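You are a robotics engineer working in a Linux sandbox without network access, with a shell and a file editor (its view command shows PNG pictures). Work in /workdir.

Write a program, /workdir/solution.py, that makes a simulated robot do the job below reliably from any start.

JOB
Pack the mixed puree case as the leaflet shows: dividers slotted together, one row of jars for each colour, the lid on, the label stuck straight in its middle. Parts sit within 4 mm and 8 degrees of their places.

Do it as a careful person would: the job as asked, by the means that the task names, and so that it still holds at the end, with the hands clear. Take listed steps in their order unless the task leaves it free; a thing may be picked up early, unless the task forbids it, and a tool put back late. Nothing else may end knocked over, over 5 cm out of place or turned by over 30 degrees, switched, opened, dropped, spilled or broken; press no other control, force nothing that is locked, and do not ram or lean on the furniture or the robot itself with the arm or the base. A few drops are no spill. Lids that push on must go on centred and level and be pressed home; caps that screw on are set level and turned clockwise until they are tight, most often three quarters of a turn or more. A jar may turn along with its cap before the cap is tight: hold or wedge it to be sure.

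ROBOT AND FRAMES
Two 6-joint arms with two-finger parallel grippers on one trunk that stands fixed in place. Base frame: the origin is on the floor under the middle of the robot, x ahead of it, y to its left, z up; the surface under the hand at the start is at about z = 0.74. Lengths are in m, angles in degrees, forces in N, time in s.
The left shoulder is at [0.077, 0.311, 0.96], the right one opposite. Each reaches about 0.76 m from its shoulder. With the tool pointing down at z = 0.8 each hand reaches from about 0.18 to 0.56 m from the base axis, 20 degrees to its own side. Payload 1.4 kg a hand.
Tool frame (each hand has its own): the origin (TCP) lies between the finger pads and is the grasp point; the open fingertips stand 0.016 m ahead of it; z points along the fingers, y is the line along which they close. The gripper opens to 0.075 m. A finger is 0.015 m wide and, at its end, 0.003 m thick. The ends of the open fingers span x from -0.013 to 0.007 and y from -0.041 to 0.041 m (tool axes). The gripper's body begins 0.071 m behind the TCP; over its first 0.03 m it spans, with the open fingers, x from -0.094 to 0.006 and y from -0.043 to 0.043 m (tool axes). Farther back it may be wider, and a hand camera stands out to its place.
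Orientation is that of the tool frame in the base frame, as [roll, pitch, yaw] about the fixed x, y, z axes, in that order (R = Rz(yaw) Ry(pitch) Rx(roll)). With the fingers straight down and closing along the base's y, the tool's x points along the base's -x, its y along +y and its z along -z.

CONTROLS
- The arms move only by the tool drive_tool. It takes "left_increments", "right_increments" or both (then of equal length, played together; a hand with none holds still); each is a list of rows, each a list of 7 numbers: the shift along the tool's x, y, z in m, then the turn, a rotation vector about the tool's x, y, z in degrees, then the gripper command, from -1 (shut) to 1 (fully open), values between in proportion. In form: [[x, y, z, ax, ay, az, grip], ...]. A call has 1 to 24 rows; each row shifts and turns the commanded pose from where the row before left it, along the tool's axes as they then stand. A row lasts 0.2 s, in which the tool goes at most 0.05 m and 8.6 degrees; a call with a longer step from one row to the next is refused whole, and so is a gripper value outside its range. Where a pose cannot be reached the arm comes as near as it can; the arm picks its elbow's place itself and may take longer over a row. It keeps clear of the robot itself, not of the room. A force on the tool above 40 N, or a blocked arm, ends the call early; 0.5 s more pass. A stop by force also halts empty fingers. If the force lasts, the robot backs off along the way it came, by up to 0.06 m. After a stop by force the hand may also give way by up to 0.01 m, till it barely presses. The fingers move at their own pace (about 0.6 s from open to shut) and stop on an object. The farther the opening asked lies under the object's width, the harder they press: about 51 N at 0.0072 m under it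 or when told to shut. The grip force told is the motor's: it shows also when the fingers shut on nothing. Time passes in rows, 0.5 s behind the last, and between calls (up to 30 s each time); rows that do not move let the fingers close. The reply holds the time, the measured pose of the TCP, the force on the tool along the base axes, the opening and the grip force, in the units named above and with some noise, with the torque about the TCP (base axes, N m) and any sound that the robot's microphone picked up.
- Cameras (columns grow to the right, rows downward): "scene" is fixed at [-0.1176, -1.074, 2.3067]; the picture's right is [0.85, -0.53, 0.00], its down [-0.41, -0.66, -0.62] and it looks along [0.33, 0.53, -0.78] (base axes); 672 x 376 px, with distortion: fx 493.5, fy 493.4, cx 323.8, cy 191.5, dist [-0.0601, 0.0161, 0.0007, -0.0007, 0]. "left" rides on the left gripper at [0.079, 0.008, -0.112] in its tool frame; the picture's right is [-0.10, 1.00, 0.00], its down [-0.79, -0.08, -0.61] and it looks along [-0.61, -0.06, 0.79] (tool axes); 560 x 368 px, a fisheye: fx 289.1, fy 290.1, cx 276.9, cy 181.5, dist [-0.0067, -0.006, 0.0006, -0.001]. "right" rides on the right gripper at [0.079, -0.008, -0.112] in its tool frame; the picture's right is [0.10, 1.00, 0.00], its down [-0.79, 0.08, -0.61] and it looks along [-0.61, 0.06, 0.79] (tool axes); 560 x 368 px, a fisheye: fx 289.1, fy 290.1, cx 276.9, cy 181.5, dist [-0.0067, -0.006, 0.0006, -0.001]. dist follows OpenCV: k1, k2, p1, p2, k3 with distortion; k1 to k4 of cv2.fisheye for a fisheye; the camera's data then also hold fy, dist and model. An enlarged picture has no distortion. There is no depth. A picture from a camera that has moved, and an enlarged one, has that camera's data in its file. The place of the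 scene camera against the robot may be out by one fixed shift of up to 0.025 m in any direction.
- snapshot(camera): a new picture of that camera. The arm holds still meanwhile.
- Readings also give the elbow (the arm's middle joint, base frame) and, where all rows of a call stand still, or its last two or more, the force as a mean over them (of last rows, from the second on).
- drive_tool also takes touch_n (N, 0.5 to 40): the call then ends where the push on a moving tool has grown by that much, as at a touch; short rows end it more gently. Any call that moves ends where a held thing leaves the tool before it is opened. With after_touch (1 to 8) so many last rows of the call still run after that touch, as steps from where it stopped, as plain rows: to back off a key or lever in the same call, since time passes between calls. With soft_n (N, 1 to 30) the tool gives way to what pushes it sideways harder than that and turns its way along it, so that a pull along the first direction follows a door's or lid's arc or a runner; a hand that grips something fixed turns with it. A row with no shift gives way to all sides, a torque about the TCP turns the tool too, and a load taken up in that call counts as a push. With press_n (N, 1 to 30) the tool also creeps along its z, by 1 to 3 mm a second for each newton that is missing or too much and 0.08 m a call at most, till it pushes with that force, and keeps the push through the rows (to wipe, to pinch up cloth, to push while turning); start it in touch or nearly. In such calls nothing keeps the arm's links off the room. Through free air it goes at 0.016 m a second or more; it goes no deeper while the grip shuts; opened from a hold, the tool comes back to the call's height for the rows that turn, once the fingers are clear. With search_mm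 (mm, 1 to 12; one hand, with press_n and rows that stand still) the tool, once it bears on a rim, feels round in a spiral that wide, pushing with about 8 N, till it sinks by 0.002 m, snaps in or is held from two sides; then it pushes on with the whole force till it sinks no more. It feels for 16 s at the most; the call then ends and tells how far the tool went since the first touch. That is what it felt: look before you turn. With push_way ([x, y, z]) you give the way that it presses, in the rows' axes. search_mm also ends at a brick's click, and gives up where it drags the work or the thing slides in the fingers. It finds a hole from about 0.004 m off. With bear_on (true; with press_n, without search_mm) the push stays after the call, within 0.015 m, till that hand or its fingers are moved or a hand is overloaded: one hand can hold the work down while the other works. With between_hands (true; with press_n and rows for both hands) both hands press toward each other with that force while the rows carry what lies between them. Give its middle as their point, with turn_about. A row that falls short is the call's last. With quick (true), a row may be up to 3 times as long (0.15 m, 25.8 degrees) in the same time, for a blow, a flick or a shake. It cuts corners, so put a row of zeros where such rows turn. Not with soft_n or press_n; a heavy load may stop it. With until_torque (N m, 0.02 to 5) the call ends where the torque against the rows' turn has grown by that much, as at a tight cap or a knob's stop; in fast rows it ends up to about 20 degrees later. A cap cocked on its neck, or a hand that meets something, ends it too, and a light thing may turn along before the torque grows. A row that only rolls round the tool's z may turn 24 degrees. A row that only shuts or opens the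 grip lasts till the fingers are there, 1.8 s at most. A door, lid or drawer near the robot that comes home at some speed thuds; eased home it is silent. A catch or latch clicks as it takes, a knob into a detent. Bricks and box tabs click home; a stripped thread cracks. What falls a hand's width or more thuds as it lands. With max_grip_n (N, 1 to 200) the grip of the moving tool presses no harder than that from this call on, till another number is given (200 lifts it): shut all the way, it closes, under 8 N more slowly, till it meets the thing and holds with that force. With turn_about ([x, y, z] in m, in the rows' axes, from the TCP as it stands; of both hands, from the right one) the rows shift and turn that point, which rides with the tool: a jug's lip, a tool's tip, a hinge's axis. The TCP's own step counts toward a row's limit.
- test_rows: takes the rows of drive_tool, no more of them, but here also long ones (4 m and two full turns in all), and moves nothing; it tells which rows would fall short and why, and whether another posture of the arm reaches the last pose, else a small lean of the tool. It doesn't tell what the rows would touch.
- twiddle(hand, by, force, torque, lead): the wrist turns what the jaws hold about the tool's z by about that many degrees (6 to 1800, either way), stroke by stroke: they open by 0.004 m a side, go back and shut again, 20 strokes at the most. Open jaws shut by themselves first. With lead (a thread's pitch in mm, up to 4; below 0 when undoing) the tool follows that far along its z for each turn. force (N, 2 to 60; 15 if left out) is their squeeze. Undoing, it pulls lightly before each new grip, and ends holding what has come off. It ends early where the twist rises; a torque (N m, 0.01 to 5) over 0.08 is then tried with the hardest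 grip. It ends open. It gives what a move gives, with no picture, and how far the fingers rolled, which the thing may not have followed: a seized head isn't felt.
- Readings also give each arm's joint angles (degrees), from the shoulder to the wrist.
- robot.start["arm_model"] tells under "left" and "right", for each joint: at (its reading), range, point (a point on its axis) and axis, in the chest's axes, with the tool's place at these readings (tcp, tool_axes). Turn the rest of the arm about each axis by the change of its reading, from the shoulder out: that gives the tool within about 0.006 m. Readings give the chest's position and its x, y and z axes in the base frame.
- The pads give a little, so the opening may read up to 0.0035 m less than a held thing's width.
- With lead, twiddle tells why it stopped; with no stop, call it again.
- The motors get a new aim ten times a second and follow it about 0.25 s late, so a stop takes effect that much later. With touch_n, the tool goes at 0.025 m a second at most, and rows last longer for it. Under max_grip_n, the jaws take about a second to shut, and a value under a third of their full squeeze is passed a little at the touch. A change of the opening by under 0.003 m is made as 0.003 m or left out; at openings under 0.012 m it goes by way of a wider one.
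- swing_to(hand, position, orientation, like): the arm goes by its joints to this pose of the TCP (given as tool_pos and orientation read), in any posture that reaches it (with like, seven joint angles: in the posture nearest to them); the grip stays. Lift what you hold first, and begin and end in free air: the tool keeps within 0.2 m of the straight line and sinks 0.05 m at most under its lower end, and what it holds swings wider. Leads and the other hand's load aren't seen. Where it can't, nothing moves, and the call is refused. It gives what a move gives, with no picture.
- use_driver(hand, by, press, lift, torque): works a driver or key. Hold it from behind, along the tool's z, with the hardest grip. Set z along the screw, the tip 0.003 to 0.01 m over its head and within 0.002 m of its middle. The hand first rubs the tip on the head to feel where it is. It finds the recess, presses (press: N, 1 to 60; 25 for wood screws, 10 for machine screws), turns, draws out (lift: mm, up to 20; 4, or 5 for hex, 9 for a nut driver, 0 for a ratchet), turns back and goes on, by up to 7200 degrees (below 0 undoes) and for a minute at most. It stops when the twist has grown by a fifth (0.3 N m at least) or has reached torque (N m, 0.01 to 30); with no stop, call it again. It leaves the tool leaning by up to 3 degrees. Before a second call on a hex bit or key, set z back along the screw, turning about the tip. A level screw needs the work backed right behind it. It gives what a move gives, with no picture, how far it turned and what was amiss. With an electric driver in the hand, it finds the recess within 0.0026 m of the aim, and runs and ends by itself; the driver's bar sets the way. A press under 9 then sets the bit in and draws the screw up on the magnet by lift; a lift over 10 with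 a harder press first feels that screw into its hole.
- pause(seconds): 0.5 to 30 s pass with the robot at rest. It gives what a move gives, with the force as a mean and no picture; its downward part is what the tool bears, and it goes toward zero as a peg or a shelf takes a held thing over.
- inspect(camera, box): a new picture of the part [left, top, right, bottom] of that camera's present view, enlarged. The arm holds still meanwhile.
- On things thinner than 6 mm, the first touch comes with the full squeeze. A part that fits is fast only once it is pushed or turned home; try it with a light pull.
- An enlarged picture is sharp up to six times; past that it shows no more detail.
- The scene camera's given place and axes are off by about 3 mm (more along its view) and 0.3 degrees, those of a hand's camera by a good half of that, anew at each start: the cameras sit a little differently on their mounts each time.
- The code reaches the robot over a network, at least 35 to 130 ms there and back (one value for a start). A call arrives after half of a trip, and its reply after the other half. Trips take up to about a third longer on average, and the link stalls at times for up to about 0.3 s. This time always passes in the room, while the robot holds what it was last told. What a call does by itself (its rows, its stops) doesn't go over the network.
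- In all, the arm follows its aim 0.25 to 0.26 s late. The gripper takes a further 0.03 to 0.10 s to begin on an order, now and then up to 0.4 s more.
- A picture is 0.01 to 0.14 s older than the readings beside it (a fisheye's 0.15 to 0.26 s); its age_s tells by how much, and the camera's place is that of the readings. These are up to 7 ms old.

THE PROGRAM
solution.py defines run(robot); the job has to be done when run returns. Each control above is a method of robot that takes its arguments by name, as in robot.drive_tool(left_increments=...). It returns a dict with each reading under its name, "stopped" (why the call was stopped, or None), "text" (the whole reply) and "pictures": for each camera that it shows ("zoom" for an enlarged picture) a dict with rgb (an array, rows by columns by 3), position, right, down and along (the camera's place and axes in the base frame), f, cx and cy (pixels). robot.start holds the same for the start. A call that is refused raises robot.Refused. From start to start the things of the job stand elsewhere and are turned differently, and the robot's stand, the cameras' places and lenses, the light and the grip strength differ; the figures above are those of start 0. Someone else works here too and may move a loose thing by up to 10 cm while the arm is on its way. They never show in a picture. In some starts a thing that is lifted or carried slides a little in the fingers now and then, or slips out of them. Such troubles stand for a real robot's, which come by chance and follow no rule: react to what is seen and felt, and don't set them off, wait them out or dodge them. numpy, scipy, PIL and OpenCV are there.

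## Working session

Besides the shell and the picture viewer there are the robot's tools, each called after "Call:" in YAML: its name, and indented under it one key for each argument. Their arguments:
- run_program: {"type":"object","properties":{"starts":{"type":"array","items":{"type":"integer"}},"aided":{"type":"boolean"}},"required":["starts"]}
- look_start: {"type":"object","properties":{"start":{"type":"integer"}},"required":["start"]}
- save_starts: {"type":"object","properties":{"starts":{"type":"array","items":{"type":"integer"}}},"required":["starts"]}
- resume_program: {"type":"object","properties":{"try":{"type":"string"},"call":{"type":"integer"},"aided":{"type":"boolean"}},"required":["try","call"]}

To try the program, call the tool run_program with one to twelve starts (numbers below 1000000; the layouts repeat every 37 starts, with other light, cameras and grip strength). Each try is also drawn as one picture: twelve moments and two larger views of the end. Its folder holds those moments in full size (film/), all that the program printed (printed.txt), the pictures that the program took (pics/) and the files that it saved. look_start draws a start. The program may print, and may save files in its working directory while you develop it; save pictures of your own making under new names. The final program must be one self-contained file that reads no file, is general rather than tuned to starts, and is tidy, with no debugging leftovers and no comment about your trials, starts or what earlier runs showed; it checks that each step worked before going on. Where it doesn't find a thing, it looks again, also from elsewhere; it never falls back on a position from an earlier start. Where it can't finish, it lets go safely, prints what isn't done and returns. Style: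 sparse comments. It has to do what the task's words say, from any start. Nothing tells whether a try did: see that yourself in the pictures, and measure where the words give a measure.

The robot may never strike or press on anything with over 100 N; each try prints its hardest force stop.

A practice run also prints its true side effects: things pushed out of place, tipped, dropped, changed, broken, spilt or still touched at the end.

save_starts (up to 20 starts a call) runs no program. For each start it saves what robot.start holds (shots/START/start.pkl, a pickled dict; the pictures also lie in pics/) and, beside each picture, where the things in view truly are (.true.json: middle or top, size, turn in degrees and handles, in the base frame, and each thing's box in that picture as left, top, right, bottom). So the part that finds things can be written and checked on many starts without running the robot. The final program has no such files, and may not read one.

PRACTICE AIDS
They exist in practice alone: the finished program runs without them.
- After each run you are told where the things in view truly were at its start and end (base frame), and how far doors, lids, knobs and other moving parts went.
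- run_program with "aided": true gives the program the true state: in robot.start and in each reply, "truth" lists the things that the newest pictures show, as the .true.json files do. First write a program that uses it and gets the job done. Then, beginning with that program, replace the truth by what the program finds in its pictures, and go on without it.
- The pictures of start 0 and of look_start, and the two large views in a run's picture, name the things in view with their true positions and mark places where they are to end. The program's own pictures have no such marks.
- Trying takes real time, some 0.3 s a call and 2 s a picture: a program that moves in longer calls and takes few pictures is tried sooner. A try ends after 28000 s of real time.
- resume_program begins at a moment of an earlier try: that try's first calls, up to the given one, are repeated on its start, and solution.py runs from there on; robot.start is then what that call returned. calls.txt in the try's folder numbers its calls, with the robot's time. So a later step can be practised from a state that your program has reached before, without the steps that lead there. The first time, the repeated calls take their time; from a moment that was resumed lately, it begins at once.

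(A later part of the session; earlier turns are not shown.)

```bash
cd /workdir/src; cat bench.py
```

```text
D = np.radians
TIP, TOE = pose([-.001, 0, .016]), pose([.006, 0, .016])
HALF_TURN = pose(R=rz(np.pi))
ROUGH = np.diag([.007, .007, .01, .04, .04, .05]) ** 2
TRUNK = block(-.3, .08, -.1, .1, 0, 1.6), block(-.3, .164, -.46, .46, 0, .86)
VIEWS = sorted((abs(dl) / 20 + abs(dt) / 40 + abs(dd) / .06 + (22 - off) / 12, dl, dt, dd, off) for dl in range(-25, 50, 5)
               for dt in range(-120, 121, 15) for dd in (0, -.04, .04, .08, .14, .2) for off in (22, 12))
WIDE = [(.28, .45, 1., 8, 8), (.44, .32, .99, 5, 10), (.28, .14, 1., -12, 8)]
MORE = [(.42, .46, .98, -45, 15), (.42, .12, .98, 35, 15), (.54, .3, .98, -15, 22), (.36, .3, 1., 50, 12), (.36, .3, 1., -50, 12)]


def yaw_of(T):
    return np.arctan2(T[1, 0], T[0, 0])


def radial(hand, P):
    return np.arctan2(P[1] - .3 * SIDE[hand], P[0] - .06)


def reach(P, hands=SIDE):
    """How far a point is from the nearest of some shoulders."""
    return min(np.hypot(P[0] - .06, P[1] - .3 * SIDE[hand]) for hand in hands)


def raised(T, by):
    return shifted(T, [0, 0, by])


def joint_path(hand, stops):
    path = []
    for p, q in zip(stops, stops[1:]):
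        far = np.linalg.norm(fk(hand, q)[:3, 3] - fk(hand, p)[:3, 3])
        n = int(max(abs(q - p).max() / .09, far / .03)) + 2
        s = np.arange(1, n + 1) / n
        path += [p + (q - p) * k for k in .5 * s + .5 * s * s * (3 - 2 * s)]


class Bench:
    """Knows where things are, and moves the arms among them."""

    def __init__(self, robot):
        self.robot = robot
        self.arms = {hand: Arm(robot, hand) for hand in SIDE}
        self.left, self.right = self.arms['left'], self.arms['right']
        self.left.partner, self.right.partner = self.right, self.left
        self.cal = Calibration(self.arms)
        self.strips = [Strip(i) for i in range(5)]
        self.case, self.rack, self.lid, self.label = Case(), Rack(self.strips), Lid(), Label()
        self.jars, self.standing, self.packed, self.strays, self.margin = [], [], {}, {}, .06
        self.surveyed = self.arranged = self.lid_on = self.closed = self.stuck = False
        self.troubles, self.tried = 0, []

    def where(self, thing):
        if thing in self.packed:
            return self.where(self.case) @ self.packed[thing]
        if thing in self.strays:
            return self.strays[thing]
        if thing is self.case and self.closed:
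            return raised(self.where(self.lid), TABLE - self.lid.z)
        if thing in self.rack.strips:
            return self.where(self.rack) @ thing.in_rack
        return self.cal.place(thing.name)

    def stand(self, thing, T, spread=.008):
        self.cal.put(thing.name, pose([*T[:2, 3], thing.z], T[:3, :3]), spread, height=thing.lift)
        if thing not in self.standing:
            self.standing.append(thing)

    def room(self, arm, skip=(), alone=False, coming=()):
        """What is in a hand's way; with the other arm, also at its coming poses, unless alone."""
        things = self.standing + list(self.packed) + (self.rack.strips if self.rack in self.standing else [])
        things = [(t, self.where(t)) for t in things if t not in skip]
        blocks = [(T, s) for t, T in things if not isinstance(t, Jar) for s in t.solids]
        if 'label' in self.cal.slots:
            blocks.append((self.cal.place('label'), DISPENSER))
        blocks += [(pose(), solid) for solid in TRUNK] + [(T, t.hull) for t, T in self.strays.items() if t not in skip]
        other = arm.partner
        postures = [] if alone else [other.link()] + [other.solve(T)[0] for T in coming]
        balls = [ball for q in postures for ball in (*thinned(self.balls(other, q)), *arm_balls(other.hand, q))]
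        return Room(blocks, [T[:3, 3] for t, T in things if isinstance(t, Jar)], balls)

    def balls(self, arm, q):
        own = hand_balls(arm.hand, round(arm.opening * 1000))
        if arm.held:
            own = np.r_[own, carry(arm.in_hand, outline_balls(arm.held.solids))]
        return carry(true_tool(arm.hand, q, arm.err), own)

    def gap(self, arm, room, q):
        balls = self.balls(arm, q)
        return min(room.gap(np.r_[balls, arm_balls(arm.hand, q)]), shoulder_gap(arm.hand, balls))

    def leeway(self, arm, room, T, opening):
        balls = carry(T, hand_balls(arm.hand, round(opening * 1000)))
        return min(room.gap(balls), shoulder_gap(arm.hand, balls))

    def fits(self, arm, room, T, opening, margin):
        return self.leeway(arm, room, T, opening) > margin

    def allows(self, arm, room, T, opening, margin):
        if not (self.reaches(arm, T) and self.fits(arm, room, T, opening, margin)):
            return False
        return room.gap(arm_balls(arm.hand, arm.solve(T)[0])) > margin

    def reaches(self, arm, T, rise=0., margin=None):
        margin = margin or self.margin
        return arm.solve(T)[1] > margin and (not rise or arm.solve(raised(T, rise))[1] > margin)

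    def tight(self):
        """A copy that plans up to the joints' limits."""
        trial = copy(self)
        trial.margin = .005
        return trial

    def choose(self, plans):
        """The cheapest plan without its cost; after repeated trouble, one of the next."""
        return sorted(plans, key=lambda plan: plan[0])[min(self.troubles // 2 * 2, len(plans) - 1)][1:]

    def take(self, arm, thing):
        T = inv(arm.tool()) @ self.where(thing)
        if isinstance(thing, Jar):
            T[1, 3] -= apply(T, [0, 0, .062])[1]
        arm.held, arm.in_hand, arm.first = thing, T, (self.picture(arm), T)

    def measure_held(self, shot):
        arm = shot.arm
        T = arm.held.held(arm.first[0], shot, arm.first[1])
        if T is not None:
            arm.in_hand = T
        return T is not None

    def line_up(self, arm):
        """Measure the held thing and the case in one picture; else the other hand looks for the case."""
        shot, other = self.picture(arm), arm.partner
        self.measure_held(shot)
        spread = self.cal.P.copy()
        self.cal.loosen('case')
        if not self.check(shot, self.case, .6):
            self.cal.P = spread
            seen = self.check(self.look(other, self.where(self.case)[:3, 3] + [0, 0, .06], .3, 0, 40), self.case, .45)
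            self.park(other)
            if not seen:
                raise Trouble('the case is not where it was')

    def feel_down(self, arm, goal, heights, point, offsets, step=.004):
        """Lower goal(height, offset) from the first height past the second to the third; gives the offset that went in."""
        start, past, end = heights
        for k, offset in enumerate(offsets):
            arm.line(goal(start, offset), .004)
            arm.settle(goal(start, offset), .001, point, 3 * (k > 0))
            now = arm.sink(lambda height: goal(height, offset), start, end, point, step)
            if now < past:
                return offset
            LOG('note', 'caught', arm.held.name, now, np.multiply(offset, 1e3))
            start = now + .007
            arm.line(goal(start, offset), .003)
        raise Caught(f'the {arm.held.name} is caught on its way')

    def let_go(self, arm, opening):
        arm.held = None
        arm.fingers(opening, rows=3)

    def put_back(self, arm):
        """Set the held thing down by the way it came."""
        free, *way = arm.came
        self.travel(arm, way[-1])
        arm.through(way[::-1], .005)
        self.let_go(arm, arm.opening + .016)
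        arm.line(free, .006)

    def touches(self, arms, points, depth):
        """The ways in which a hand reaches some points with its fingertips, the steepest first."""
        for turn, tilt, arm in product((0, 30, -30, 60, -60, 90, -90), (16, 24, 32, 40, 48, 56), arms):
            R = aim(radial(arm.hand, np.mean(points, 0)) + D(turn), D(tilt))
            poses = [pose(P, R) @ inv(TOE) for P in points]
            if all(self.reaches(arm, raised(T, -depth), depth + .04) for T in poses):
                yield arm, poses

    def press(self, points, depth, drag=(0, 0, 0)):
        """Press on some points with shut fingers."""
        arm, poses = next(self.touches((self.right, self.left), points, depth), (None, None))
        if arm is None:
            raise Trouble('no hand reaches the place to press on')
        self.park(arm.partner)
        arm.fingers(0, 20)
        self.travel(arm, raised(poses[0], .03))
        for T in poses:
            arm.line(raised(T, .008), .008)
            arm.through([raised(T, -depth), shifted(raised(T, -depth), drag)], .003, 3)
            LOG('press', arm.miss(T, TOE[:3, 3])[0] * 1e3)
            arm.line(raised(arm.tool(), .01), .004)
        arm.line(raised(arm.tool(), .03), .008)
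        arm.fingers(.075)

    def travel(self, arm, T):
        """Go to a pose by the joints, round whatever is in the way."""
        if not arm.synced:
            arm.sync()
        (b, space), a, A = arm.solve(T), arm.link(), arm.tool()
        if space < -.05:
            raise Trouble('a pose is out of reach')
        room = self.room(arm)
        need = min(.02, self.gap(arm, room, a) - .002, self.gap(arm, room, b) - .002)
        yaw = (a[0] + b[0]) / 2
        hub = pose([.06 + .34 * np.cos(yaw), .3 * SIDE[arm.hand] + .34 * np.sin(yaw), .98], aim(yaw, .4))
        straight = [pose(A[:3, 3] + s * (T - A)[:3, 3], between(A, T, s)[:3, :3]) for s in np.arange(1, 7) / 7]

        def routes():
            for rise, middle in product((0, .04, .08, .12), ([], [hub], straight)):
                vias = [raised(P, rise) for P in [A][:rise > 0] + middle + [T][:rise > 0]]
                yield joint_path(arm.hand, [a] + [q for q, space in map(arm.solve, vias) if space > 0] + [b])
            rng = np.random.default_rng(0)
            for _ in range(150):
                bow = np.sin(np.linspace(0, np.pi, len(best) + 1))[1:, None] ** rng.uniform(.6, 1.5) * rng.normal(0, .12, 6)
                yield np.clip(best + bow, np.minimum(LO + .05, best), np.maximum(np.minimum(HI - .05, FOLDED), best))
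        best, widest = None, -1
        for path in routes():
            gap = min(self.gap(arm, room, q) for q in path)
            if gap > widest:
                best, widest = path, gap
            if widest >= need:
                break
        if widest < min(need, .004) - .002:
            raise Trouble('there is no free way for the arm')
        arm.follow(best, still=2)

    def post(self, arm, x, y, z, heading, tilt):
        side = SIDE[arm.hand]
        return pose([x, y * side, z], aim(D(heading) * side, D(tilt)))

    def park(self, arm):
        T = arm.came[-1] if arm.held in (self.lid, self.label) else self.post(arm, *WIDE[0])
        if np.linalg.norm(arm.tool()[:3, 3] - T[:3, 3]) > .03:
            self.travel(arm, T)

    def withdraw(self, arm):
        """Lift a hand straight up until it is clear of everything."""
        for _ in range(6):
            T = raised(arm.tool(), .025)
            if self.gap(arm, self.room(arm, alone=True), arm.link()) > .02 or not self.reaches(arm, T):
                return
            room = self.room(arm)
            if ball_gap(thinned(self.balls(arm, arm.solve(T)[0])), room.balls) < .02:
                return
            arm.line(T, .008)

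    def picture(self, arm):
        return Shot(self.robot.snapshot(camera=arm.hand)['pictures'][arm.hand], arm)

    def viewpoints(self, arm, P, dist, turn, lean, coming=()):
        """Free poses that show a point from about that distance, side and slant, the best first, with their costs."""
        room = self.room(arm, coming=coming)
        for cost, dl, dt, dd, off in VIEWS:
            h, l = radial(arm.hand, P) + D(turn + dt), D(lean + dl)
            R = aim(h, l - D(off))
            eye = P - (dist + dd) * np.array([np.sin(l) * np.cos(h), np.sin(l) * np.sin(h), -np.cos(l)])
            T = pose(eye - R @ arm.mount[:3, 3], R)
            if l < D(63) and min(T[2, 3], eye[2] - .01) > .855 and self.allows(arm, room, T, .075, .022) and room.shows(eye, P):
                yield cost, T

    def viewpoint(self, *view):
        for _, T in self.viewpoints(*view):
            return T
        raise Trouble('there is nowhere to look from')

    def look(self, arm, P, dist=.24, turn=0, lean=30):
        self.travel(arm, self.viewpoint(arm, np.asarray(P), dist, turn, lean))
        return self.picture(arm)

    def check(self, shot, thing, share=None, cover=None):
        """Whether the picture shows a standing thing where it should be; refines all that is known."""
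        T, cov = self.cal.expect(shot, thing.name)
        fit = fit_thing(shot, thing, T, 2 * cov, self.room(shot.arm, [thing], True) if isinstance(thing, Jar) else cover)
        ok = bool(fit) and fit['share'] > (share or thing.least) and fit['odd'] < thing.odd
        LOG('check', shot.hand, thing.name, fit)
        if ok:
            self.cal.learn(shot, thing.name, fit)
        return ok

    def spot(self, thing, shots):
        """Find a thing anew in some pictures; at first only round where it has stood."""
        known = thing.name in self.cal.slots
        near = self.where(thing)[:2, 3] if known and self.troubles < 2 else None
        found = [(v, T, shot) for shot in shots for v, T in search(shot, thing.level, thing.pattern, D(thing.yaws), near)]
        fits = []
        for value, T, shot in sorted(found, key=lambda f: -f[0])[:7]:
            T = pose([*T[:2, 3], thing.z], T[:3, :3])
            if known and T[:3, 0] @ self.where(thing)[:3, 0] < 0:
                T = T @ HALF_TURN
            fit = fit_thing(shot, thing, inv(shot.camera()) @ T, ROUGH) if value > thing.likely else None
            LOG('spot', shot.hand, thing.name, fit, value, T)
            if fit and fit['share'] > thing.share:
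                fits.append((fit['share'] + value / 2, T, shot, fit))
        if fits:
            _, T, shot, fit = max(fits, key=lambda f: f[0])
            self.stand(thing, T, .03)
            if np.linalg.norm(fit['T'][:3, 3]) < thing.near:
                self.cal.learn(shot, thing.name, fit)
        return bool(fits)

    def seek(self, arm, thing, shots):
        """Find a thing in the given pictures, else from other places."""
        if self.spot(thing, shots):
            return
        for view in WIDE + MORE:
            self.travel(arm, self.post(arm, *view))
            if self.spot(thing, [self.picture(arm)]):
                return
        raise Trouble(f'the {thing.name} is not to be seen')

    def confirm(self, arm, thing, shot, cover=None):
        if not self.check(shot, thing, None, cover):
            self.cal.loosen(thing.name, .007, .05)
            if not self.check(shot, thing, thing.share, cover):
                self.seek(arm, thing, [shot])

    def tour(self, arm, views):
        shots = []
        for view in views:
            self.travel(arm, self.post(arm, *view))
            shots.append(self.picture(arm))
        return shots

    def circle(self, arm, thing, views):
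        shots = []
        for turn, lean, dist in views:
            shots.append(self.look(arm, [*self.where(thing)[:2, 3], thing.level], dist, turn, lean))
            self.confirm(arm, thing, shots[-1])
        return shots

    def cover(self, arm):
        """The held thing, as something that may hide others."""
        return Room([(arm.tool() @ arm.in_hand, solid) for solid in arm.held.solids], [], [])

    def outlook(self, eye, T, thing, coming):
        """How well a hand at T would see a thing, and what the other hand holds in its coming poses; 0 to 1."""
        arm, camera, own = eye.partner, T @ eye.mount, carry(T, hand_balls(eye.hand, 75))

        def share(thing, W, balls):
            seat = apply(inv(W), camera[:3, 3])
            return in_view(camera, apply(W, thing.edges(seat)[::2, :3]), balls).mean() * min(1, thing.facing(seat) / .45)
        other = hand_balls(arm.hand, round(arm.opening * 1000))
        held = min(share(arm.held, P @ arm.in_hand, np.r_[own, carry(P, other), arm_balls(arm.hand, arm.solve(P)[0])]) for P in coming)
        return held * min(1, share(thing, self.where(thing), own) / .6)

    def stand_by(self, eye, thing, point, view, coming):
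        """Confirm a thing's place from where the other hand's coming work at a point of it can be watched, if it can."""
        eye.fingers(.075)
        self.cal.loosen(thing.name)
        dist, turn, lean = view
        for _ in range(3):
            W, poses, best = self.where(thing), coming(), (-9, None)
            for cost, T in self.viewpoints(eye, apply(W, point), dist, turn + (0, 45, -45)[self.troubles % 3], lean, poses):
                if 1 - cost / 15 < best[0]:
                    break
                best = max(best, (self.outlook(eye, T, thing, poses) - cost / 15, T), key=lambda way: way[0])
            if best[1] is None:
                return False
            LOG('outlook', self.outlook(eye, best[1], thing, poses), best[0])
            self.travel(eye, best[1])
            self.confirm(eye, thing, self.picture(eye), self.cover(eye.partner))
            if max(np.linalg.norm(difference(A, B)[:3]) for A, B in ((W, self.where(thing)), (best[1], eye.tool()))) < .012:
                break
        return True

    def watch(self, arm, shot, spread, turns=(0,)):
        """Measure how a hand holds its thing, in a picture from the other hand; whether that worked."""
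        guesses = [pose(R=ry(turn)) @ arm.in_hand for turn in turns]
        fits = [fit_thing(shot, arm.held, inv(shot.camera()) @ arm.tool() @ T, seen_from(T, spread)) for T in guesses]
        fit = max(filter(None, fits), key=lambda fit: fit['count'] - fit['odd'] / 2, default=None)
        LOG('watch', arm.held.name, fit)
        if fit and fit['share'] > .5:
            arm.in_hand = inv(arm.tool()) @ shot.camera() @ fit['T']
            return True
        return False

    def count_jars(self, shots):
        """List the jars that stand on the table."""
        self.standing = [t for t in self.standing if not isinstance(t, Jar)]
        for colour in Jar.HUES:
            free = [jar for jar in self.jars if jar.colour == colour and jar not in self.packed]
            for value, p, _ in find_jars(shots, colour, 10):
                covered = any((abs(apply(inv(self.where(t)), [*p, 0])[:2]) < [.125, .095]).all()
                              for t in (self.lid, self.case) if t in self.standing)
                if free and value > .55 and not covered:
                    self.stand(free[0], pose([*p, TABLE]))
                    near = sorted(shots, key=lambda s: np.linalg.norm(s.camera()[:2, 3] - p))
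                    if sum(self.check(shot, free[0], .62) for shot in near) > (value < .75):
                        free.pop(0)
                    else:
                        self.standing.remove(free[0])
        return all(jar in self.standing or jar in self.packed for jar in self.jars)

    def survey(self):
        left, right = self.left, self.right
        self.jars = [Jar(colour, i) for colour in Jar.HUES for i in range(4)]
        seen_left = self.tour(left, WIDE[::-1])
        wide = self.tour(right, WIDE)
        left.mount, right.mount = true_mount(seen_left), true_mount(wide)
        self.seek(right, self.case, wide)
        close = self.circle(right, self.case, [(0, 28, .26), (55, 28, .24), (-50, 28, .24), (0, 48, .22), (15, 20, .19)])
        for shot in wide:
            self.check(shot, self.case)
        self.seek(right, self.rack, wide)
        close += self.circle(right, self.rack, [(0, 30, .22)])
        self.seek(right, self.lid, wide + close[-1:])
        self.park(right)
        seen_left += self.circle(left, self.case, [(0, 45, .28), (-40, 45, .28), (35, 35, .26)])
        for shot in seen_left[:3]:
            self.check(shot, self.case)
        seen_left += self.tour(left, MORE[:2])
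        self.seek(left, self.label, seen_left)
        seen_left += self.circle(left, self.label, [(0, 35, .18)])
        shots = wide + close + seen_left
        if not self.count_jars(shots):
            shots += self.tour(left, MORE[2:])
            self.count_jars(shots)
        self.park(left)
        C = self.where(self.case)
        self.far_side = np.sign(C[0, 1] + .3 * C[1, 1])
        self.ground = np.array([self.where(t)[:2, 3] for t in self.standing])
        self.surveyed = True
```

```bash
cd /workdir/src; cat strips.py jars.py lid.py
```

```text
SIDEWAYS = (0, .0025, -.0025, .005, -.005)
IN_PINCH, TURNED = np.diag([.003, .001, .005, .005, .05, .005]) ** 2, (0, -.1, .1, -.2, .2)


class Dividers(Bench):
    """Takes the strips from their rack and slots them into the case."""

    def seat(self, strip):
        c = self.case
        if strip.long:
            return pose([0, (strip.index - .5) * c.PITCH, c.FLOOR + strip.h])
        return pose([(strip.index - 3) * c.PITCH, 0, c.FLOOR + strip.h], rz(np.pi / 2))

    def strip_seats(self, strip, G):
        """The strip's poses in the case that a hand at G on it can reach, the best first."""
        arm, C = self.right, self.where(self.case)
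        seats = [T for T in (self.seat(strip), self.seat(strip) @ HALF_TURN) if self.reaches(arm, C @ T @ G, .09)
                 and self.fits(arm, self.room(arm, [strip], True), C @ T @ G, .012, .003)]
        return sorted(seats, key=lambda T: -arm.solve(raised(C @ T @ G, .05))[1])

    def plan_strip(self, strip):
        """The hand's poses on a strip that also reach its place, the best first."""
        arm, start = self.right, self.where(strip)
        room = self.room(arm, [strip], alone=True)
        options = [(abs(tilt - 13) / 15 + back / .04, tilt, back) for tilt in range(0, 51, 5)
                   for back in ((.016, .0285, .04, .075) if strip.long else (.005, .057))]
        for (rise, margin), (_, tilt, back) in product(((.085, .06), (.045, .01)), sorted(options)):
            G = pose([-back, 0, -.017], aim(0, D(tilt))) @ inv(TIP)
            if not self.strip_seats(strip, G):
                continue
            grips = [F @ G for F in (pose(), HALF_TURN)
                     if self.reaches(arm, start @ F @ G, rise, margin) and self.fits(arm, room, start @ F @ G, .02, .003)]
            if grips:
                return sorted(grips, key=lambda G: -arm.solve(start @ G)[1])
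        return []

    def fetch_strip(self, strip):
        arm = self.right
        arm.fingers(.075)
        self.confirm(arm, self.rack, self.look(arm, self.where(strip)[:3, 3], .2, 0, 28))
        grips = self.plan_strip(strip)
        if not grips:
            raise Trouble(f'the place of the {strip.name} is out of reach')
        G = grips[0]
        arm.fingers(.02)
        self.travel(arm, raised(self.where(strip) @ G, .04))
        if not self.check(self.picture(arm), self.rack, .35):
            raise Trouble('the rack is not where it was')
        T = self.where(strip) @ G
        arm.line(T, .008)
        arm.settle(T, .0012)
        if not .001 < arm.fingers(0, 50, 4) < .005:
            arm.fingers(.02)
            raise Trouble(f'the fingers missed the {strip.name}')
        self.take(arm, strip)
        self.rack.strips.remove(strip)
        rise = .075 if self.reaches(arm, T, .08, .01) else .04
        arm.came = [raised(T, .04), T, raised(T, rise)]
        arm.line(raised(arm.tool(), rise), .012)

    def watch_strip(self):
        """The other hand measures from the side how the held strip has turned in the fingers."""
        arm, eye = self.right, self.left
        middle = apply(inv(self.where(self.case)) @ arm.tool(), arm.in_hand[:3, 3])
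        ready = self.stand_by(eye, self.case, middle, (.27, 0, 40), lambda: [arm.tool()])
        if ready and self.watch(arm, self.picture(eye), IN_PINCH, TURNED):
            arm.first = self.picture(arm), arm.in_hand
        self.park(eye)

    def slot_strip(self, strip):
        """Dip the near end in, move it to its wall, then level the strip and lower it."""
        arm, rim = self.right, self.case.H - self.case.FLOOR
        seat = max((self.seat(strip) @ F for F in (pose(), HALF_TURN)),
                   key=lambda T: arm.solve(raised(self.where(self.case) @ T @ inv(arm.in_hand), .05))[1])
        near = np.sign(arm.in_hand[0, 0])
        corner = pose([near * strip.a, 0, -strip.h])

        def goal(height, side=0., out=.0005, lean=0.):
            T = self.where(self.case) @ seat @ corner @ pose([near * out, side, height], ry(near * lean))
            return T @ inv(corner) @ inv(arm.in_hand)

        def dipped(height, side=0., out=-.0015):
            return goal(height, side, out, .014 / (2 * strip.a))
        self.travel(arm, dipped(rim + .016 + .03 * self.reaches(arm, dipped(rim + .016), .03, .01)))
        self.measure_held(self.picture(arm))
        if strip.slid or self.troubles:
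            self.watch_strip()
        arm.line(dipped(rim + .016), .008)
        self.line_up(arm)
        point = apply(arm.in_hand, corner[:3, 3])
        side = self.feel_down(arm, dipped, (rim + .008, rim - .002, rim - .005), point, SIDEWAYS, .003)
        arm.through([dipped(rim - .007, side, .0025), goal(rim - .011, side, .002)], .003)
        self.feel_down(arm, goal, (rim - .012, .01, 0), arm.in_hand[:3, 3], SIDEWAYS)
        self.let_go(arm, .014)
        self.packed[strip] = seat
        self.cal.loosen('case')
        arm.line(raised(arm.tool(), .07), .012)

    def seated(self, strip):
        """Whether the strip is seen standing in its grooves; it is pressed down if not."""
        arm = self.right
        arm.fingers(.075)
        for turn in (0, 40, -40):
            shot = self.look(arm, self.where(self.case)[:3, 3] + [0, 0, .06], .22, turn, 25)
            self.confirm(arm, self.case, shot)
            T = self.where(self.case) @ self.seat(strip)
            if strip.shows_top(shot, T, .0015):
                return True
            if strip.shows_top(shot, raised(T, .008), .006):
                self.press(apply(T, [[x * strip.a, 0, 0] for x in (-.4, .4)]), .003)
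        return False

    def find_strip(self, strip):
        """A strip that has left the fingers stands in its rack again, or in its grooves."""
        shot = self.look(self.right, self.where(self.rack)[:3, 3] + [0, 0, .05], .2, 0, 28)
        if strip.shows_top(shot, self.where(self.rack) @ strip.in_rack, .002):
            self.rack.strips.insert(0, strip)
        elif self.seated(strip):
            self.packed[strip] = self.seat(strip)
        else:
            raise Trouble(f'the {strip.name} is neither in its rack nor in its place')

    def pack_strip(self):
        strip = next(s for s in self.strips if s not in self.packed)
        if strip in self.rack.strips:
            self.fetch_strip(strip)
        if not self.right.held:
            return self.find_strip(strip)
        self.slot_strip(strip)
        if not self.seated(strip):
            del self.packed[strip]
            raise Trouble(f'the {strip.name} is not seen in its place')


PAD = pose([-.004, 0, .008])
TILTS = (8, 16, 24, 32, 40, 48, 56, 64)
WIDE_JAWS, EASED_JAWS = .064, .048
AROUND = np.array([(0, 0), (3.5, 0), (-3.5, 0), (0, 3), (0, -3), (6.5, 0), (-6.5, 0)]) / 1000


def on_cap(P, heading, tilt):
    """The hand's pose on the cap of a jar that stands at P."""
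    lowest = 1 / max(cos(D(tilt)) / .008, abs(sin(D(tilt))) / .01)
    return pose(np.add(P, [0, 0, .0562 + lowest]), aim(heading, D(tilt))) @ inv(PAD)


def held_tilt(in_hand):
    return atan2(-in_hand[0, 2], -in_hand[2, 2])


def carrying(in_hand, P, heading, lean=0.):
    """The hand's pose that has a held jar's foot at P, the jar leaning toward the heading."""
    R = aim(heading, held_tilt(in_hand) - lean)
    return pose(P - R @ in_hand[:3, 3], R)


class Jars(Dividers):
    """Carries the jars into their cells, by way of the table where no one arm can."""

    def cells(self, colour):
        c = self.case
        row = self.far_side * (1 - list(Jar.HUES).index(colour))
        return [pose([(i - 1.5) * c.PITCH, row * c.PITCH, c.FLOOR]) for i in range(4)]

    def holds(self, arm, room, P, opening, drops=(0,), rise=.095):
        """For each tilt, the best way to hold a jar at P: its cost, heading and height."""
        for tilt in TILTS if reach(P, [arm.hand]) < .73 else ():
            best = 9,
            failures = sum(a is arm and abs(t - tilt) < 9 and np.linalg.norm(Q - P) < .02 for a, t, Q in self.tried)
            for turn in sorted(range(-90, 91, 10), key=abs):
                heading = radial(arm.hand, P) + D(turn)
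                T = on_cap(P, heading, tilt)
                cost = abs(turn) / 90 + abs(tilt - 16) / 30 + 1.5 * failures * (self.troubles > 1)
                if cost > best[0] or not self.reaches(arm, T, rise):
                    continue
                for drop in drops:
                    gap = self.leeway(arm, room, raised(T, drop), opening)
                    if gap > .0008:
                        best = min(best, (cost + drop / .006 + .003 / gap, heading, drop))
            if len(best) == 3:
                yield (arm, tilt), best

    def picks(self, jar, P=None):
        P = self.where(jar)[:3, 3] if P is None else P
        return dict(way for arm in self.arms.values() for way in self.holds(arm, self.room(arm, [jar], True), P, WIDE_JAWS + .004))

    def puts(self, cell):
        P = (self.where(self.case) @ cell)[:3, 3]
        for arm in (self.right, self.left):
            yield from self.holds(arm, self.room(arm, alone=True), P, EASED_JAWS - .002, np.arange(0, .019, .003), .09)

    def free_spots(self, jar):
        """Clear places on the table, well inside the ground that the job's things stood on."""
        room = self.room(self.left, [jar], True)
        hull = ConvexHull(self.ground).equations
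        spots = [np.array([x, y, TABLE]) for x in np.arange(.25, .63, .025) for y in np.arange(-.45, .5, .025)]
        return [P for P in spots if (hull[:, :2] @ P[:2] + hull[:, 2]).max() < 0
                and room.gap(np.array([[*P[:2], z, .0255] for z in (.75, .79)]), 0) > .035]

    def plan_detour(self, jar, picks, puts):
        """A spot where one hold can set the jar down and another can take it on."""
        def rough(P):
            return sum(max(reach(P, [arm.hand for arm, _ in ways]), .38) ** 2 for ways in (picks, puts))
        plans = []
        for P in sorted(self.free_spots(jar), key=rough)[:40:2]:
            there = self.picks(jar, P)
            first, second = [[(ways[k][0] + there[k][0], k) for k in ways if k in there] for ways in (picks, puts)]
            if first and second:
                cost, key = min(first, key=lambda way: way[0])
                plans.append((cost + min(way[0] for way in second), key, P, there[key][1]))
            if len(plans) == 4:
                break
        return min(plans, key=lambda plan: plan[0])[1:] if plans else None

    def hidden(self, shot, jar):
        """Whether too little of a jar's outline is in sight to judge by."""
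        W, eye = self.where(jar), shot.camera()[:3, 3]
        P = apply(W, jar.edges(apply(inv(W), eye))[:, :3])
        count = (shot.at(shot.free, P)[1] & ~self.room(shot.arm, [jar], True).hides(eye, P)).sum()
        LOG('note', 'in sight', jar.name, count)
        return count < 2 * jar.enough

    def lift_jar(self, arm, jar, heading, tilt):
        def grip(shot, share):
            self.cal.loosen(jar.name)
            if not (self.check(shot, jar, share) or self.hidden(shot, jar)):
                raise Trouble(f'the {jar.name} is not where it was')
            return on_cap(self.where(jar)[:3, 3], heading, tilt)
        self.park(arm.partner)
        arm.fingers(WIDE_JAWS)
        P = self.where(jar)[:3, 3]
        self.tried.append((arm, tilt, P))
        shot = self.look(arm, P + [0, 0, .05], .19, np.degrees(heading - radial(arm.hand, P)), min(tilt + 25, 60))
        self.travel(arm, raised(grip(shot, .55), .035))
        arm.line(raised(grip(self.picture(arm), .4), .002), .008)
        T = grip(self.picture(arm), .4)
        arm.settle(T, .0015)
        LOG('on cap', arm.miss(T)[0] * 1e3)
        width = arm.fingers(0, 50, 4)
        LOG('width', width)
        if not .04 < width < .047:
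            arm.fingers(WIDE_JAWS, rows=3)
            raise Trouble(f'the fingers missed the cap of the {jar.name}')
        self.take(arm, jar)
        self.standing.remove(jar)
        arm.came = [raised(T, .04), T, raised(T, .09)]
        arm.line(raised(arm.tool(), .09), .012)

    def cell_jar(self, arm, jar, cell, heading, drop):
        def goal(height, offset=(0, 0)):
            return carrying(arm.in_hand, apply(self.where(self.case) @ cell, [*offset, height]), heading)
        self.tried.append((arm, np.degrees(held_tilt(arm.in_hand)), apply(self.where(self.case), cell[:3, 3])))
        self.travel(arm, goal(.088))
        inward = -np.sign(cell[:2, 3]) * (abs(cell[:2, 3]) > .05)
        around = AROUND @ rz(yaw_of(self.where(self.case)) - heading)[:2, :2]
        for offsets in (around[:3], around):
            self.line_up(arm)
            try:
                self.feel_down(arm, goal, (.08, .066, .063), arm.in_hand[:3, 3], offsets + .002 * inward)
                self.feel_down(arm, goal, (.06, max(drop + .003, .018), drop), arm.in_hand[:3, 3], offsets - .001 * inward)
                break
            except Caught:
                arm.line(goal(.088), .006)
        else:
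            raise Trouble(f'the {jar.name} does not go into its cell')
        self.packed[jar] = cell
        self.let_go(arm, EASED_JAWS)
        self.cal.loosen('case')
        arm.line(raised(arm.tool(), .06), .01)
        shot = self.look(arm, self.where(jar)[:3, 3] + [0, 0, .068], .24, 0, 30)
        self.confirm(arm, self.case, shot)
        if not jar.shows_cap(shot, self.where(jar)):
            raise Trouble(f'the {jar.name} is not seen in its cell')

    def stand_jar(self, arm, jar, P, heading):
        self.travel(arm, carrying(arm.in_hand, P + [0, 0, .088], heading))
        self.measure_held(self.picture(arm))
        arm.through([carrying(arm.in_hand, P + [0, 0, z], heading) for z in (.012, -.001)], .007)
        self.let_go(arm, WIDE_JAWS)
        self.stand(jar, pose(P))
        arm.line(raised(arm.tool(), .06), .01)
        if not self.check(self.picture(arm), jar, .55):
            raise Trouble(f'the {jar.name} does not stand where it was put')

    def open_cells(self, colour):
        return [c for c in self.cells(colour) if not any(np.allclose(c, T) for T in self.packed.values())]

    def count_cells(self, shots):
        """Bring the list of packed jars in line with the caps that are seen in the cells."""
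        for colour in Jar.HUES:
            jars = [jar for jar in self.jars if jar.colour == colour and jar not in (self.left.held, self.right.held)]
            known = [self.packed.pop(jar) for jar in jars if jar in self.packed]
            jars.sort(key=lambda jar: jar in self.standing)
            for cell in self.cells(colour):
                seen = {jars[0].shows_cap(shot, self.where(self.case) @ cell) for shot in shots} if jars else {False}
                if True in seen or (False not in seen and any(np.allclose(cell, T) for T in known)):
                    self.packed[jars.pop(0)] = cell
        self.standing = [thing for thing in self.standing if thing not in self.packed]

    def pack_jar(self):
        """Bring the next jar into its row, or a step nearer to it."""
        colour = next(jar.colour for jar in self.jars if jar not in self.packed)
        jars = [jar for jar in self.standing if isinstance(jar, Jar) and jar.colour == colour]
        if not jars:
            raise Trouble(f'a {colour} jar is not to be seen')
        cells = self.open_cells(colour)
        picks, puts = [self.picks(jar) for jar in jars], [dict(self.puts(cell)) for cell in cells]
        best = [[min(((a[k][0] + b[k][0], k) for k in a if k in b), key=lambda way: way[0], default=(15, None))
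                 for b in puts] for a in picks]
        costs = np.array([[way[0] for way in row] for row in best])
        i, j = min(zip(*linear_sum_assignment(costs)), key=lambda pair: costs[pair] + 50 * (not picks[pair[0]]))
        key = best[i][j][1]
        if key:
            LOG('direct', jars[i].name, key[0].hand, key[1], picks[i][key], puts[j][key], cells[j][:2, 3] * 1e3)
            self.lift_jar(key[0], jars[i], picks[i][key][1], key[1])
            self.cell_jar(key[0], jars[i], cells[j], *puts[j][key][1:])
            return
        plan = picks[i] and puts[j] and self.plan_detour(jars[i], picks[i], puts[j])
        if not plan:
            raise Trouble(f'there is no way to bring the {jars[i].name} to its cell')
        key, P, heading = plan
        LOG('detour', jars[i].name, key[0].hand, key[1], P * 1e3)
        self.lift_jar(key[0], jars[i], picks[i][key][1], key[1])
        self.stand_jar(key[0], jars[i], P, heading)


LID_DEEP, DIPS = .017, D([12, 18, 24, 30, 36, 42])
IN_GRIP = np.diag([.004, .004, .004, .09, .05, .05]) ** 2


def on_skirt(hinge, turn, roll, dip=0., half=Lid.H / 2):
    """The hand's pose with the skirt's lower edge on its lower finger, dipped about that edge."""
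    return hinge @ pose(R=ry(dip) @ rz(turn)) @ pose([LID_DEEP, 0, half], pinch(0, 0, roll)) @ pose([.003, 0, -.016])


def lid_grips():
    """Places on the skirt's lower edge (x points inward) with the hand's turn and roll there."""
    lid, body = Room([(pose(), Lid.solids[0])], [], []), hand_balls('right', 40)
    for k, (a, b) in enumerate([(Lid.B, Lid.A), (Lid.A, Lid.B)] * 2):
        for along, turn, roll in product(np.linspace(.02 - b, b - .02, 2 * int(b / .03)), D(range(-45, 46, 15)), D([90, -90])):
            grip = pose(R=rz((k + 1) * np.pi / 2)) @ pose([-a, along, -Lid.H]), turn, roll
            if lid.gap(carry(on_skirt(*grip), body[body[:, 3] > 0]), -1) > .008:
                yield grip


def lid_jaws(dip):
    """The opening at which both fingers touch the level lid."""
    return (Lid.H + LID_DEEP * np.sin(dip)) / np.cos(dip)


def backed(T, by, up=0.):
    return shifted(T, [*-by * T[:2, 2] / np.hypot(*T[:2, 2]), up])


def lid_path(in_hand, turn, slope):
    """The hand's poses in the case's frame: beside it, over it, dipped, hooked, let down and drawn away."""
    corner = np.sign(inv(in_hand)[:2, 3])
    far = pose([*-corner * [Lid.A - Lid.WALL, Lid.B - Lid.WALL], -Lid.H])
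    lean = rotmat(slope * np.r_[corner[::-1] * [Lid.A, -Lid.B], 0] / np.hypot(Lid.A, Lid.B))
    poses = [turn @ pose([*-corner * np.add(Case.OUTER, out), Case.H + height], lean) @ inv(in_hand @ far)
             for height, out in ((.025, -.03), (.012, .005), (-.016, .005), (-.016, -.002), (-.025, -.002))]
    return np.array(poses + [backed(poses[-1], .035, .004)])


def lid_paths(in_hand):
    return [(turn, slope, lid_path(in_hand, turn, slope)) for slope in D([9, 11, 13, 16]) for turn in (pose(), HALF_TURN)]


class Closing(Jars):
    """Takes the lid by its edge, hooks the far corner on the case and lets it down."""

    def lid_put(self, paths, room, limit=99):
        """The easiest way to put the lid on: strain (about 1 if the joints are at ease), turn and slope."""
        arm, C, ways = self.right, self.where(self.case), []
        for turn, slope, path in paths:
            if self.reaches(arm, C @ path[4]):
                ease = [min(space / .14, (D(66) / (abs(q[4] - np.pi / 2) + .01)) ** 4) for q, space in map(arm.solve, C @ path)]
                ways.append((1 / max(min(*ease, D(11) / slope), .001) + slope, turn, slope, path))
        for strain, turn, slope, path in sorted(ways, key=lambda way: way[0]):
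            if strain < limit and all(self.allows(arm, room, T, .036, .001) for T in C @ path[::-1]):
                return strain, turn, slope
        return None

    def lid_approach(self, grip, dip):
        """The hand's poses: above and beside the skirt, level with it, round it."""
        L = self.where(self.lid)
        T, inward = L @ on_skirt(*grip, dip, lid_jaws(dip) / 2), (L @ grip[0])[:3, 0]
        return [shifted(T, [0, 0, up] - back * inward) for back, up in ((.03, .05), (.028, .002), (0, 0))]

    def lid_lift(self, grip, dip, slope):
        """The hand's poses that raise the lid's edge until the lid lies flat between the fingers."""
        poses = []
        for s in np.linspace(0, 1, 4):
            hinge = grip[0] @ pose([.16 * (1 - np.cos(s * slope)), 0, .16 * np.sin(s * slope)])
            poses.append(self.where(self.lid) @ on_skirt(hinge, *grip[1:], dip + s * (slope - dip), lid_jaws((1 - s) * dip) / 2))
        return poses + [raised(poses[-1], .05 + .1 * slope)]

    def lid_pick(self, room, grip):
        """The least dips of the hand for taking the lid by a grip and for carrying it off, or None."""
        for dip in DIPS:
            if all(self.allows(self.right, room, T, lid_jaws(dip) + .012, .002) for T in self.lid_approach(grip, dip)[::-1]):
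                for slope in DIPS:
                    if all(self.allows(self.right, room, T, .04, .002) for T in self.lid_lift(grip, dip, slope)):
                        return dip, slope
                return None
        return None

    def lid_holds(self):
        """The grips that the lid allows where it lies, with their paths to the case."""
        room = self.room(self.right, [self.lid, self.case, *self.strips, *self.jars], True)
        return [(grip, lid_paths(inv(on_skirt(*grip)))) for grip in lid_grips() if self.lid_pick(room, grip)]

    def lid_plans(self, holds, limit=99):
        """The ways to bring the lid: strain, grip and dips. A steep and skew pinch may turn the lid."""
        room = self.room(self.right, [self.lid], True)
        for grip, paths in holds:
            put = self.lid_put(paths, room, limit)
            dips = put and self.lid_pick(room, grip)
            if dips and (strain := max(put[0], sin(dips[0]) * sin(abs(grip[1])) / .13) + sum(dips) / 6) < limit:
                yield strain, grip, *dips

    def fetch_lid(self):
        arm = self.right
        self.park(self.left)
        arm.fingers(.075)
        self.stand(self.lid, self.where(self.lid), .002 if self.lid in self.standing else .01)
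        self.circle(arm, self.lid, [(20, 30, .28), (0, 40, .24)])
        plans = list(self.lid_plans(self.lid_holds())) or list(self.tight().lid_plans(self.tight().lid_holds()))
        if not plans:
            raise Trouble('there is no way to take the lid to the case')
        LOG('note', 'strain', min(plan[0] for plan in plans))
        self.lift_lid(*self.choose(plans))

    def lift_lid(self, grip, dip, slope):
        arm = self.right
        LOG('note', 'lid plan', self.where(self.lid) @ grip[0], np.degrees([*grip[1:], dip, slope]))
        arm.fingers(lid_jaws(dip) + .012)
        self.travel(arm, self.lid_approach(grip, dip)[0])
        if not self.check(self.picture(arm), self.lid, .4):
            raise Trouble('the lid is not where it was')
        _, beside, T = self.lid_approach(grip, dip)
        arm.line(beside, .008)
        arm.settle(beside, .0015)
        arm.line(T, .004)
        arm.settle(T, .0015)
        try:
            if arm.fingers(0, 9, 5) < .022:
                raise Trouble('the fingers missed the lid')
        except Trouble:
            arm.fingers(lid_jaws(dip) + .012, rows=3)
            arm.line(beside, .008)
            raise
        LOG('pinched', arm.opening, lid_jaws(dip))
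        path = self.lid_lift(grip, dip, slope)
        arm.held, arm.in_hand, arm.came = self.lid, inv(on_skirt(*grip)), [beside] + path
        self.standing.remove(self.lid)
        for k in range(4):
            try:
                arm.through(path[1:-1] if k == 0 else path[-2:-1], .006)
                arm.fingers(0, 25, 3)
                return arm.line(path[-1], .01)
            except Trouble:
                if not arm.held:
                    arm.line(backed(arm.tool(), .035), .006)
                    self.stand(self.lid, self.where(self.lid), .01)
                    raise
        raise Trouble('the lid does not stay in the fingers')

    def put_lid(self):
        arm, eye = self.right, self.left
        way = self.tight().lid_put(lid_paths(arm.in_hand), self.room(arm, alone=True))
        if not way:
            raise Trouble('the lid does not reach the case')

        def goal(k):
            return self.where(self.case) @ lid_path(arm.in_hand, *way[1:])[k]
        corner = -np.sign(inv(arm.in_hand)[:3, 3]) * [Lid.A, Lid.B, 0]
        rise = .04 * self.reaches(arm, goal(0), .04)
        self.stand_by(eye, self.case, (0, 0, .12), (.32, 0, 42), lambda: [raised(goal(0), rise), goal(1), goal(4)])
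        self.travel(arm, raised(goal(0), rise))
        shot = self.picture(eye)
        if not self.watch(arm, shot, IN_GRIP) and self.troubles < 3:
            raise Trouble('the lid is not seen in the hand')
        rim = Case()
        rim.enough = 14
        if not self.check(shot, rim, .5, self.cover(arm)) and not self.troubles:
            raise Trouble('the case is not seen under the lid')
        try:
            arm.through([goal(0), goal(1)], .008)
            self.watch(arm, self.picture(eye), IN_GRIP / 9)
            arm.settle(goal(1), .002, apply(arm.in_hand, corner))
            if np.linalg.norm(arm.miss(goal(1), apply(arm.in_hand, corner))[0]) > .01:
                raise Trouble('the lid is held back on its way')
            for k in (2, 3, 4):
                arm.line(goal(k), .003)
                LOG('lid', k, arm.miss(goal(k), apply(arm.in_hand, corner))[0] * 1e3, arm.miss(goal(k))[0] * 1e3)
            self.let_go(arm, .036)
        finally:
            if not arm.held:
                self.lid.z = self.lid.level = TABLE + Case.H + Lid.WALL
                self.stand(self.lid, self.where(self.case), .003)
                self.lid_on = True
        arm.line(goal(5), .005)
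        self.park(eye)
        self.withdraw(arm)

    def lid_corners(self):
        """Places near the corners of the lid, as it lies on the case."""
        arm = self.right
        arm.fingers(.075)
        for turn in (0, 30, -30):
            shot = self.look(arm, self.where(self.lid)[:3, 3], .28, turn, 25)
            spread = np.diag([.005, .005, .009, .06, .05, .03]) ** 2
            fit = fit_thing(shot, self.lid, inv(shot.camera()) @ raised(self.where(self.lid), .006), spread)
            LOG('lid on', fit)
            if fit and fit['share'] > .7:
                L = shot.camera() @ fit['T']
                self.stand(self.lid, L, .003)
                return apply(L, [[x, y, 0] for x in (-.1, .1) for y in (-.07, .07)])
            self.spot(self.lid, [shot])
        raise Trouble('the lid is not seen on the case')

    def seat_lid(self):
        """Work the lid down where it rides high, then press it home."""
        self.park(self.left)
        for _ in range(5):
            corners = self.lid_corners()
            middle, heights = corners.mean(0), corners[:, 2] - self.lid.z
            LOG('corners', heights * 1e3, (middle - self.where(self.case)[:3, 3])[:2] * 1e3)
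            if heights.max() < .004:
                self.press([middle], .014)
                self.closed = self.lid_corners()[:, 2].max() < self.lid.z + .003
                if self.closed:
                    return
            else:
                high = corners[heights > heights.max() - .005].mean(0)
                drag = (self.where(self.case)[:3, 3] - middle + .14 * (high - middle)) * [1, 1, 0]
                self.press([(high + middle) / 2], .007, drag * min(1 + .002 / np.linalg.norm(drag), .05 / np.linalg.norm(drag)))
        raise Trouble('the lid does not go home')

    def close_case(self):
        if not self.lid_on:
            if not self.right.held:
                self.fetch_lid()
            self.put_lid()
        self.seat_lid()
```

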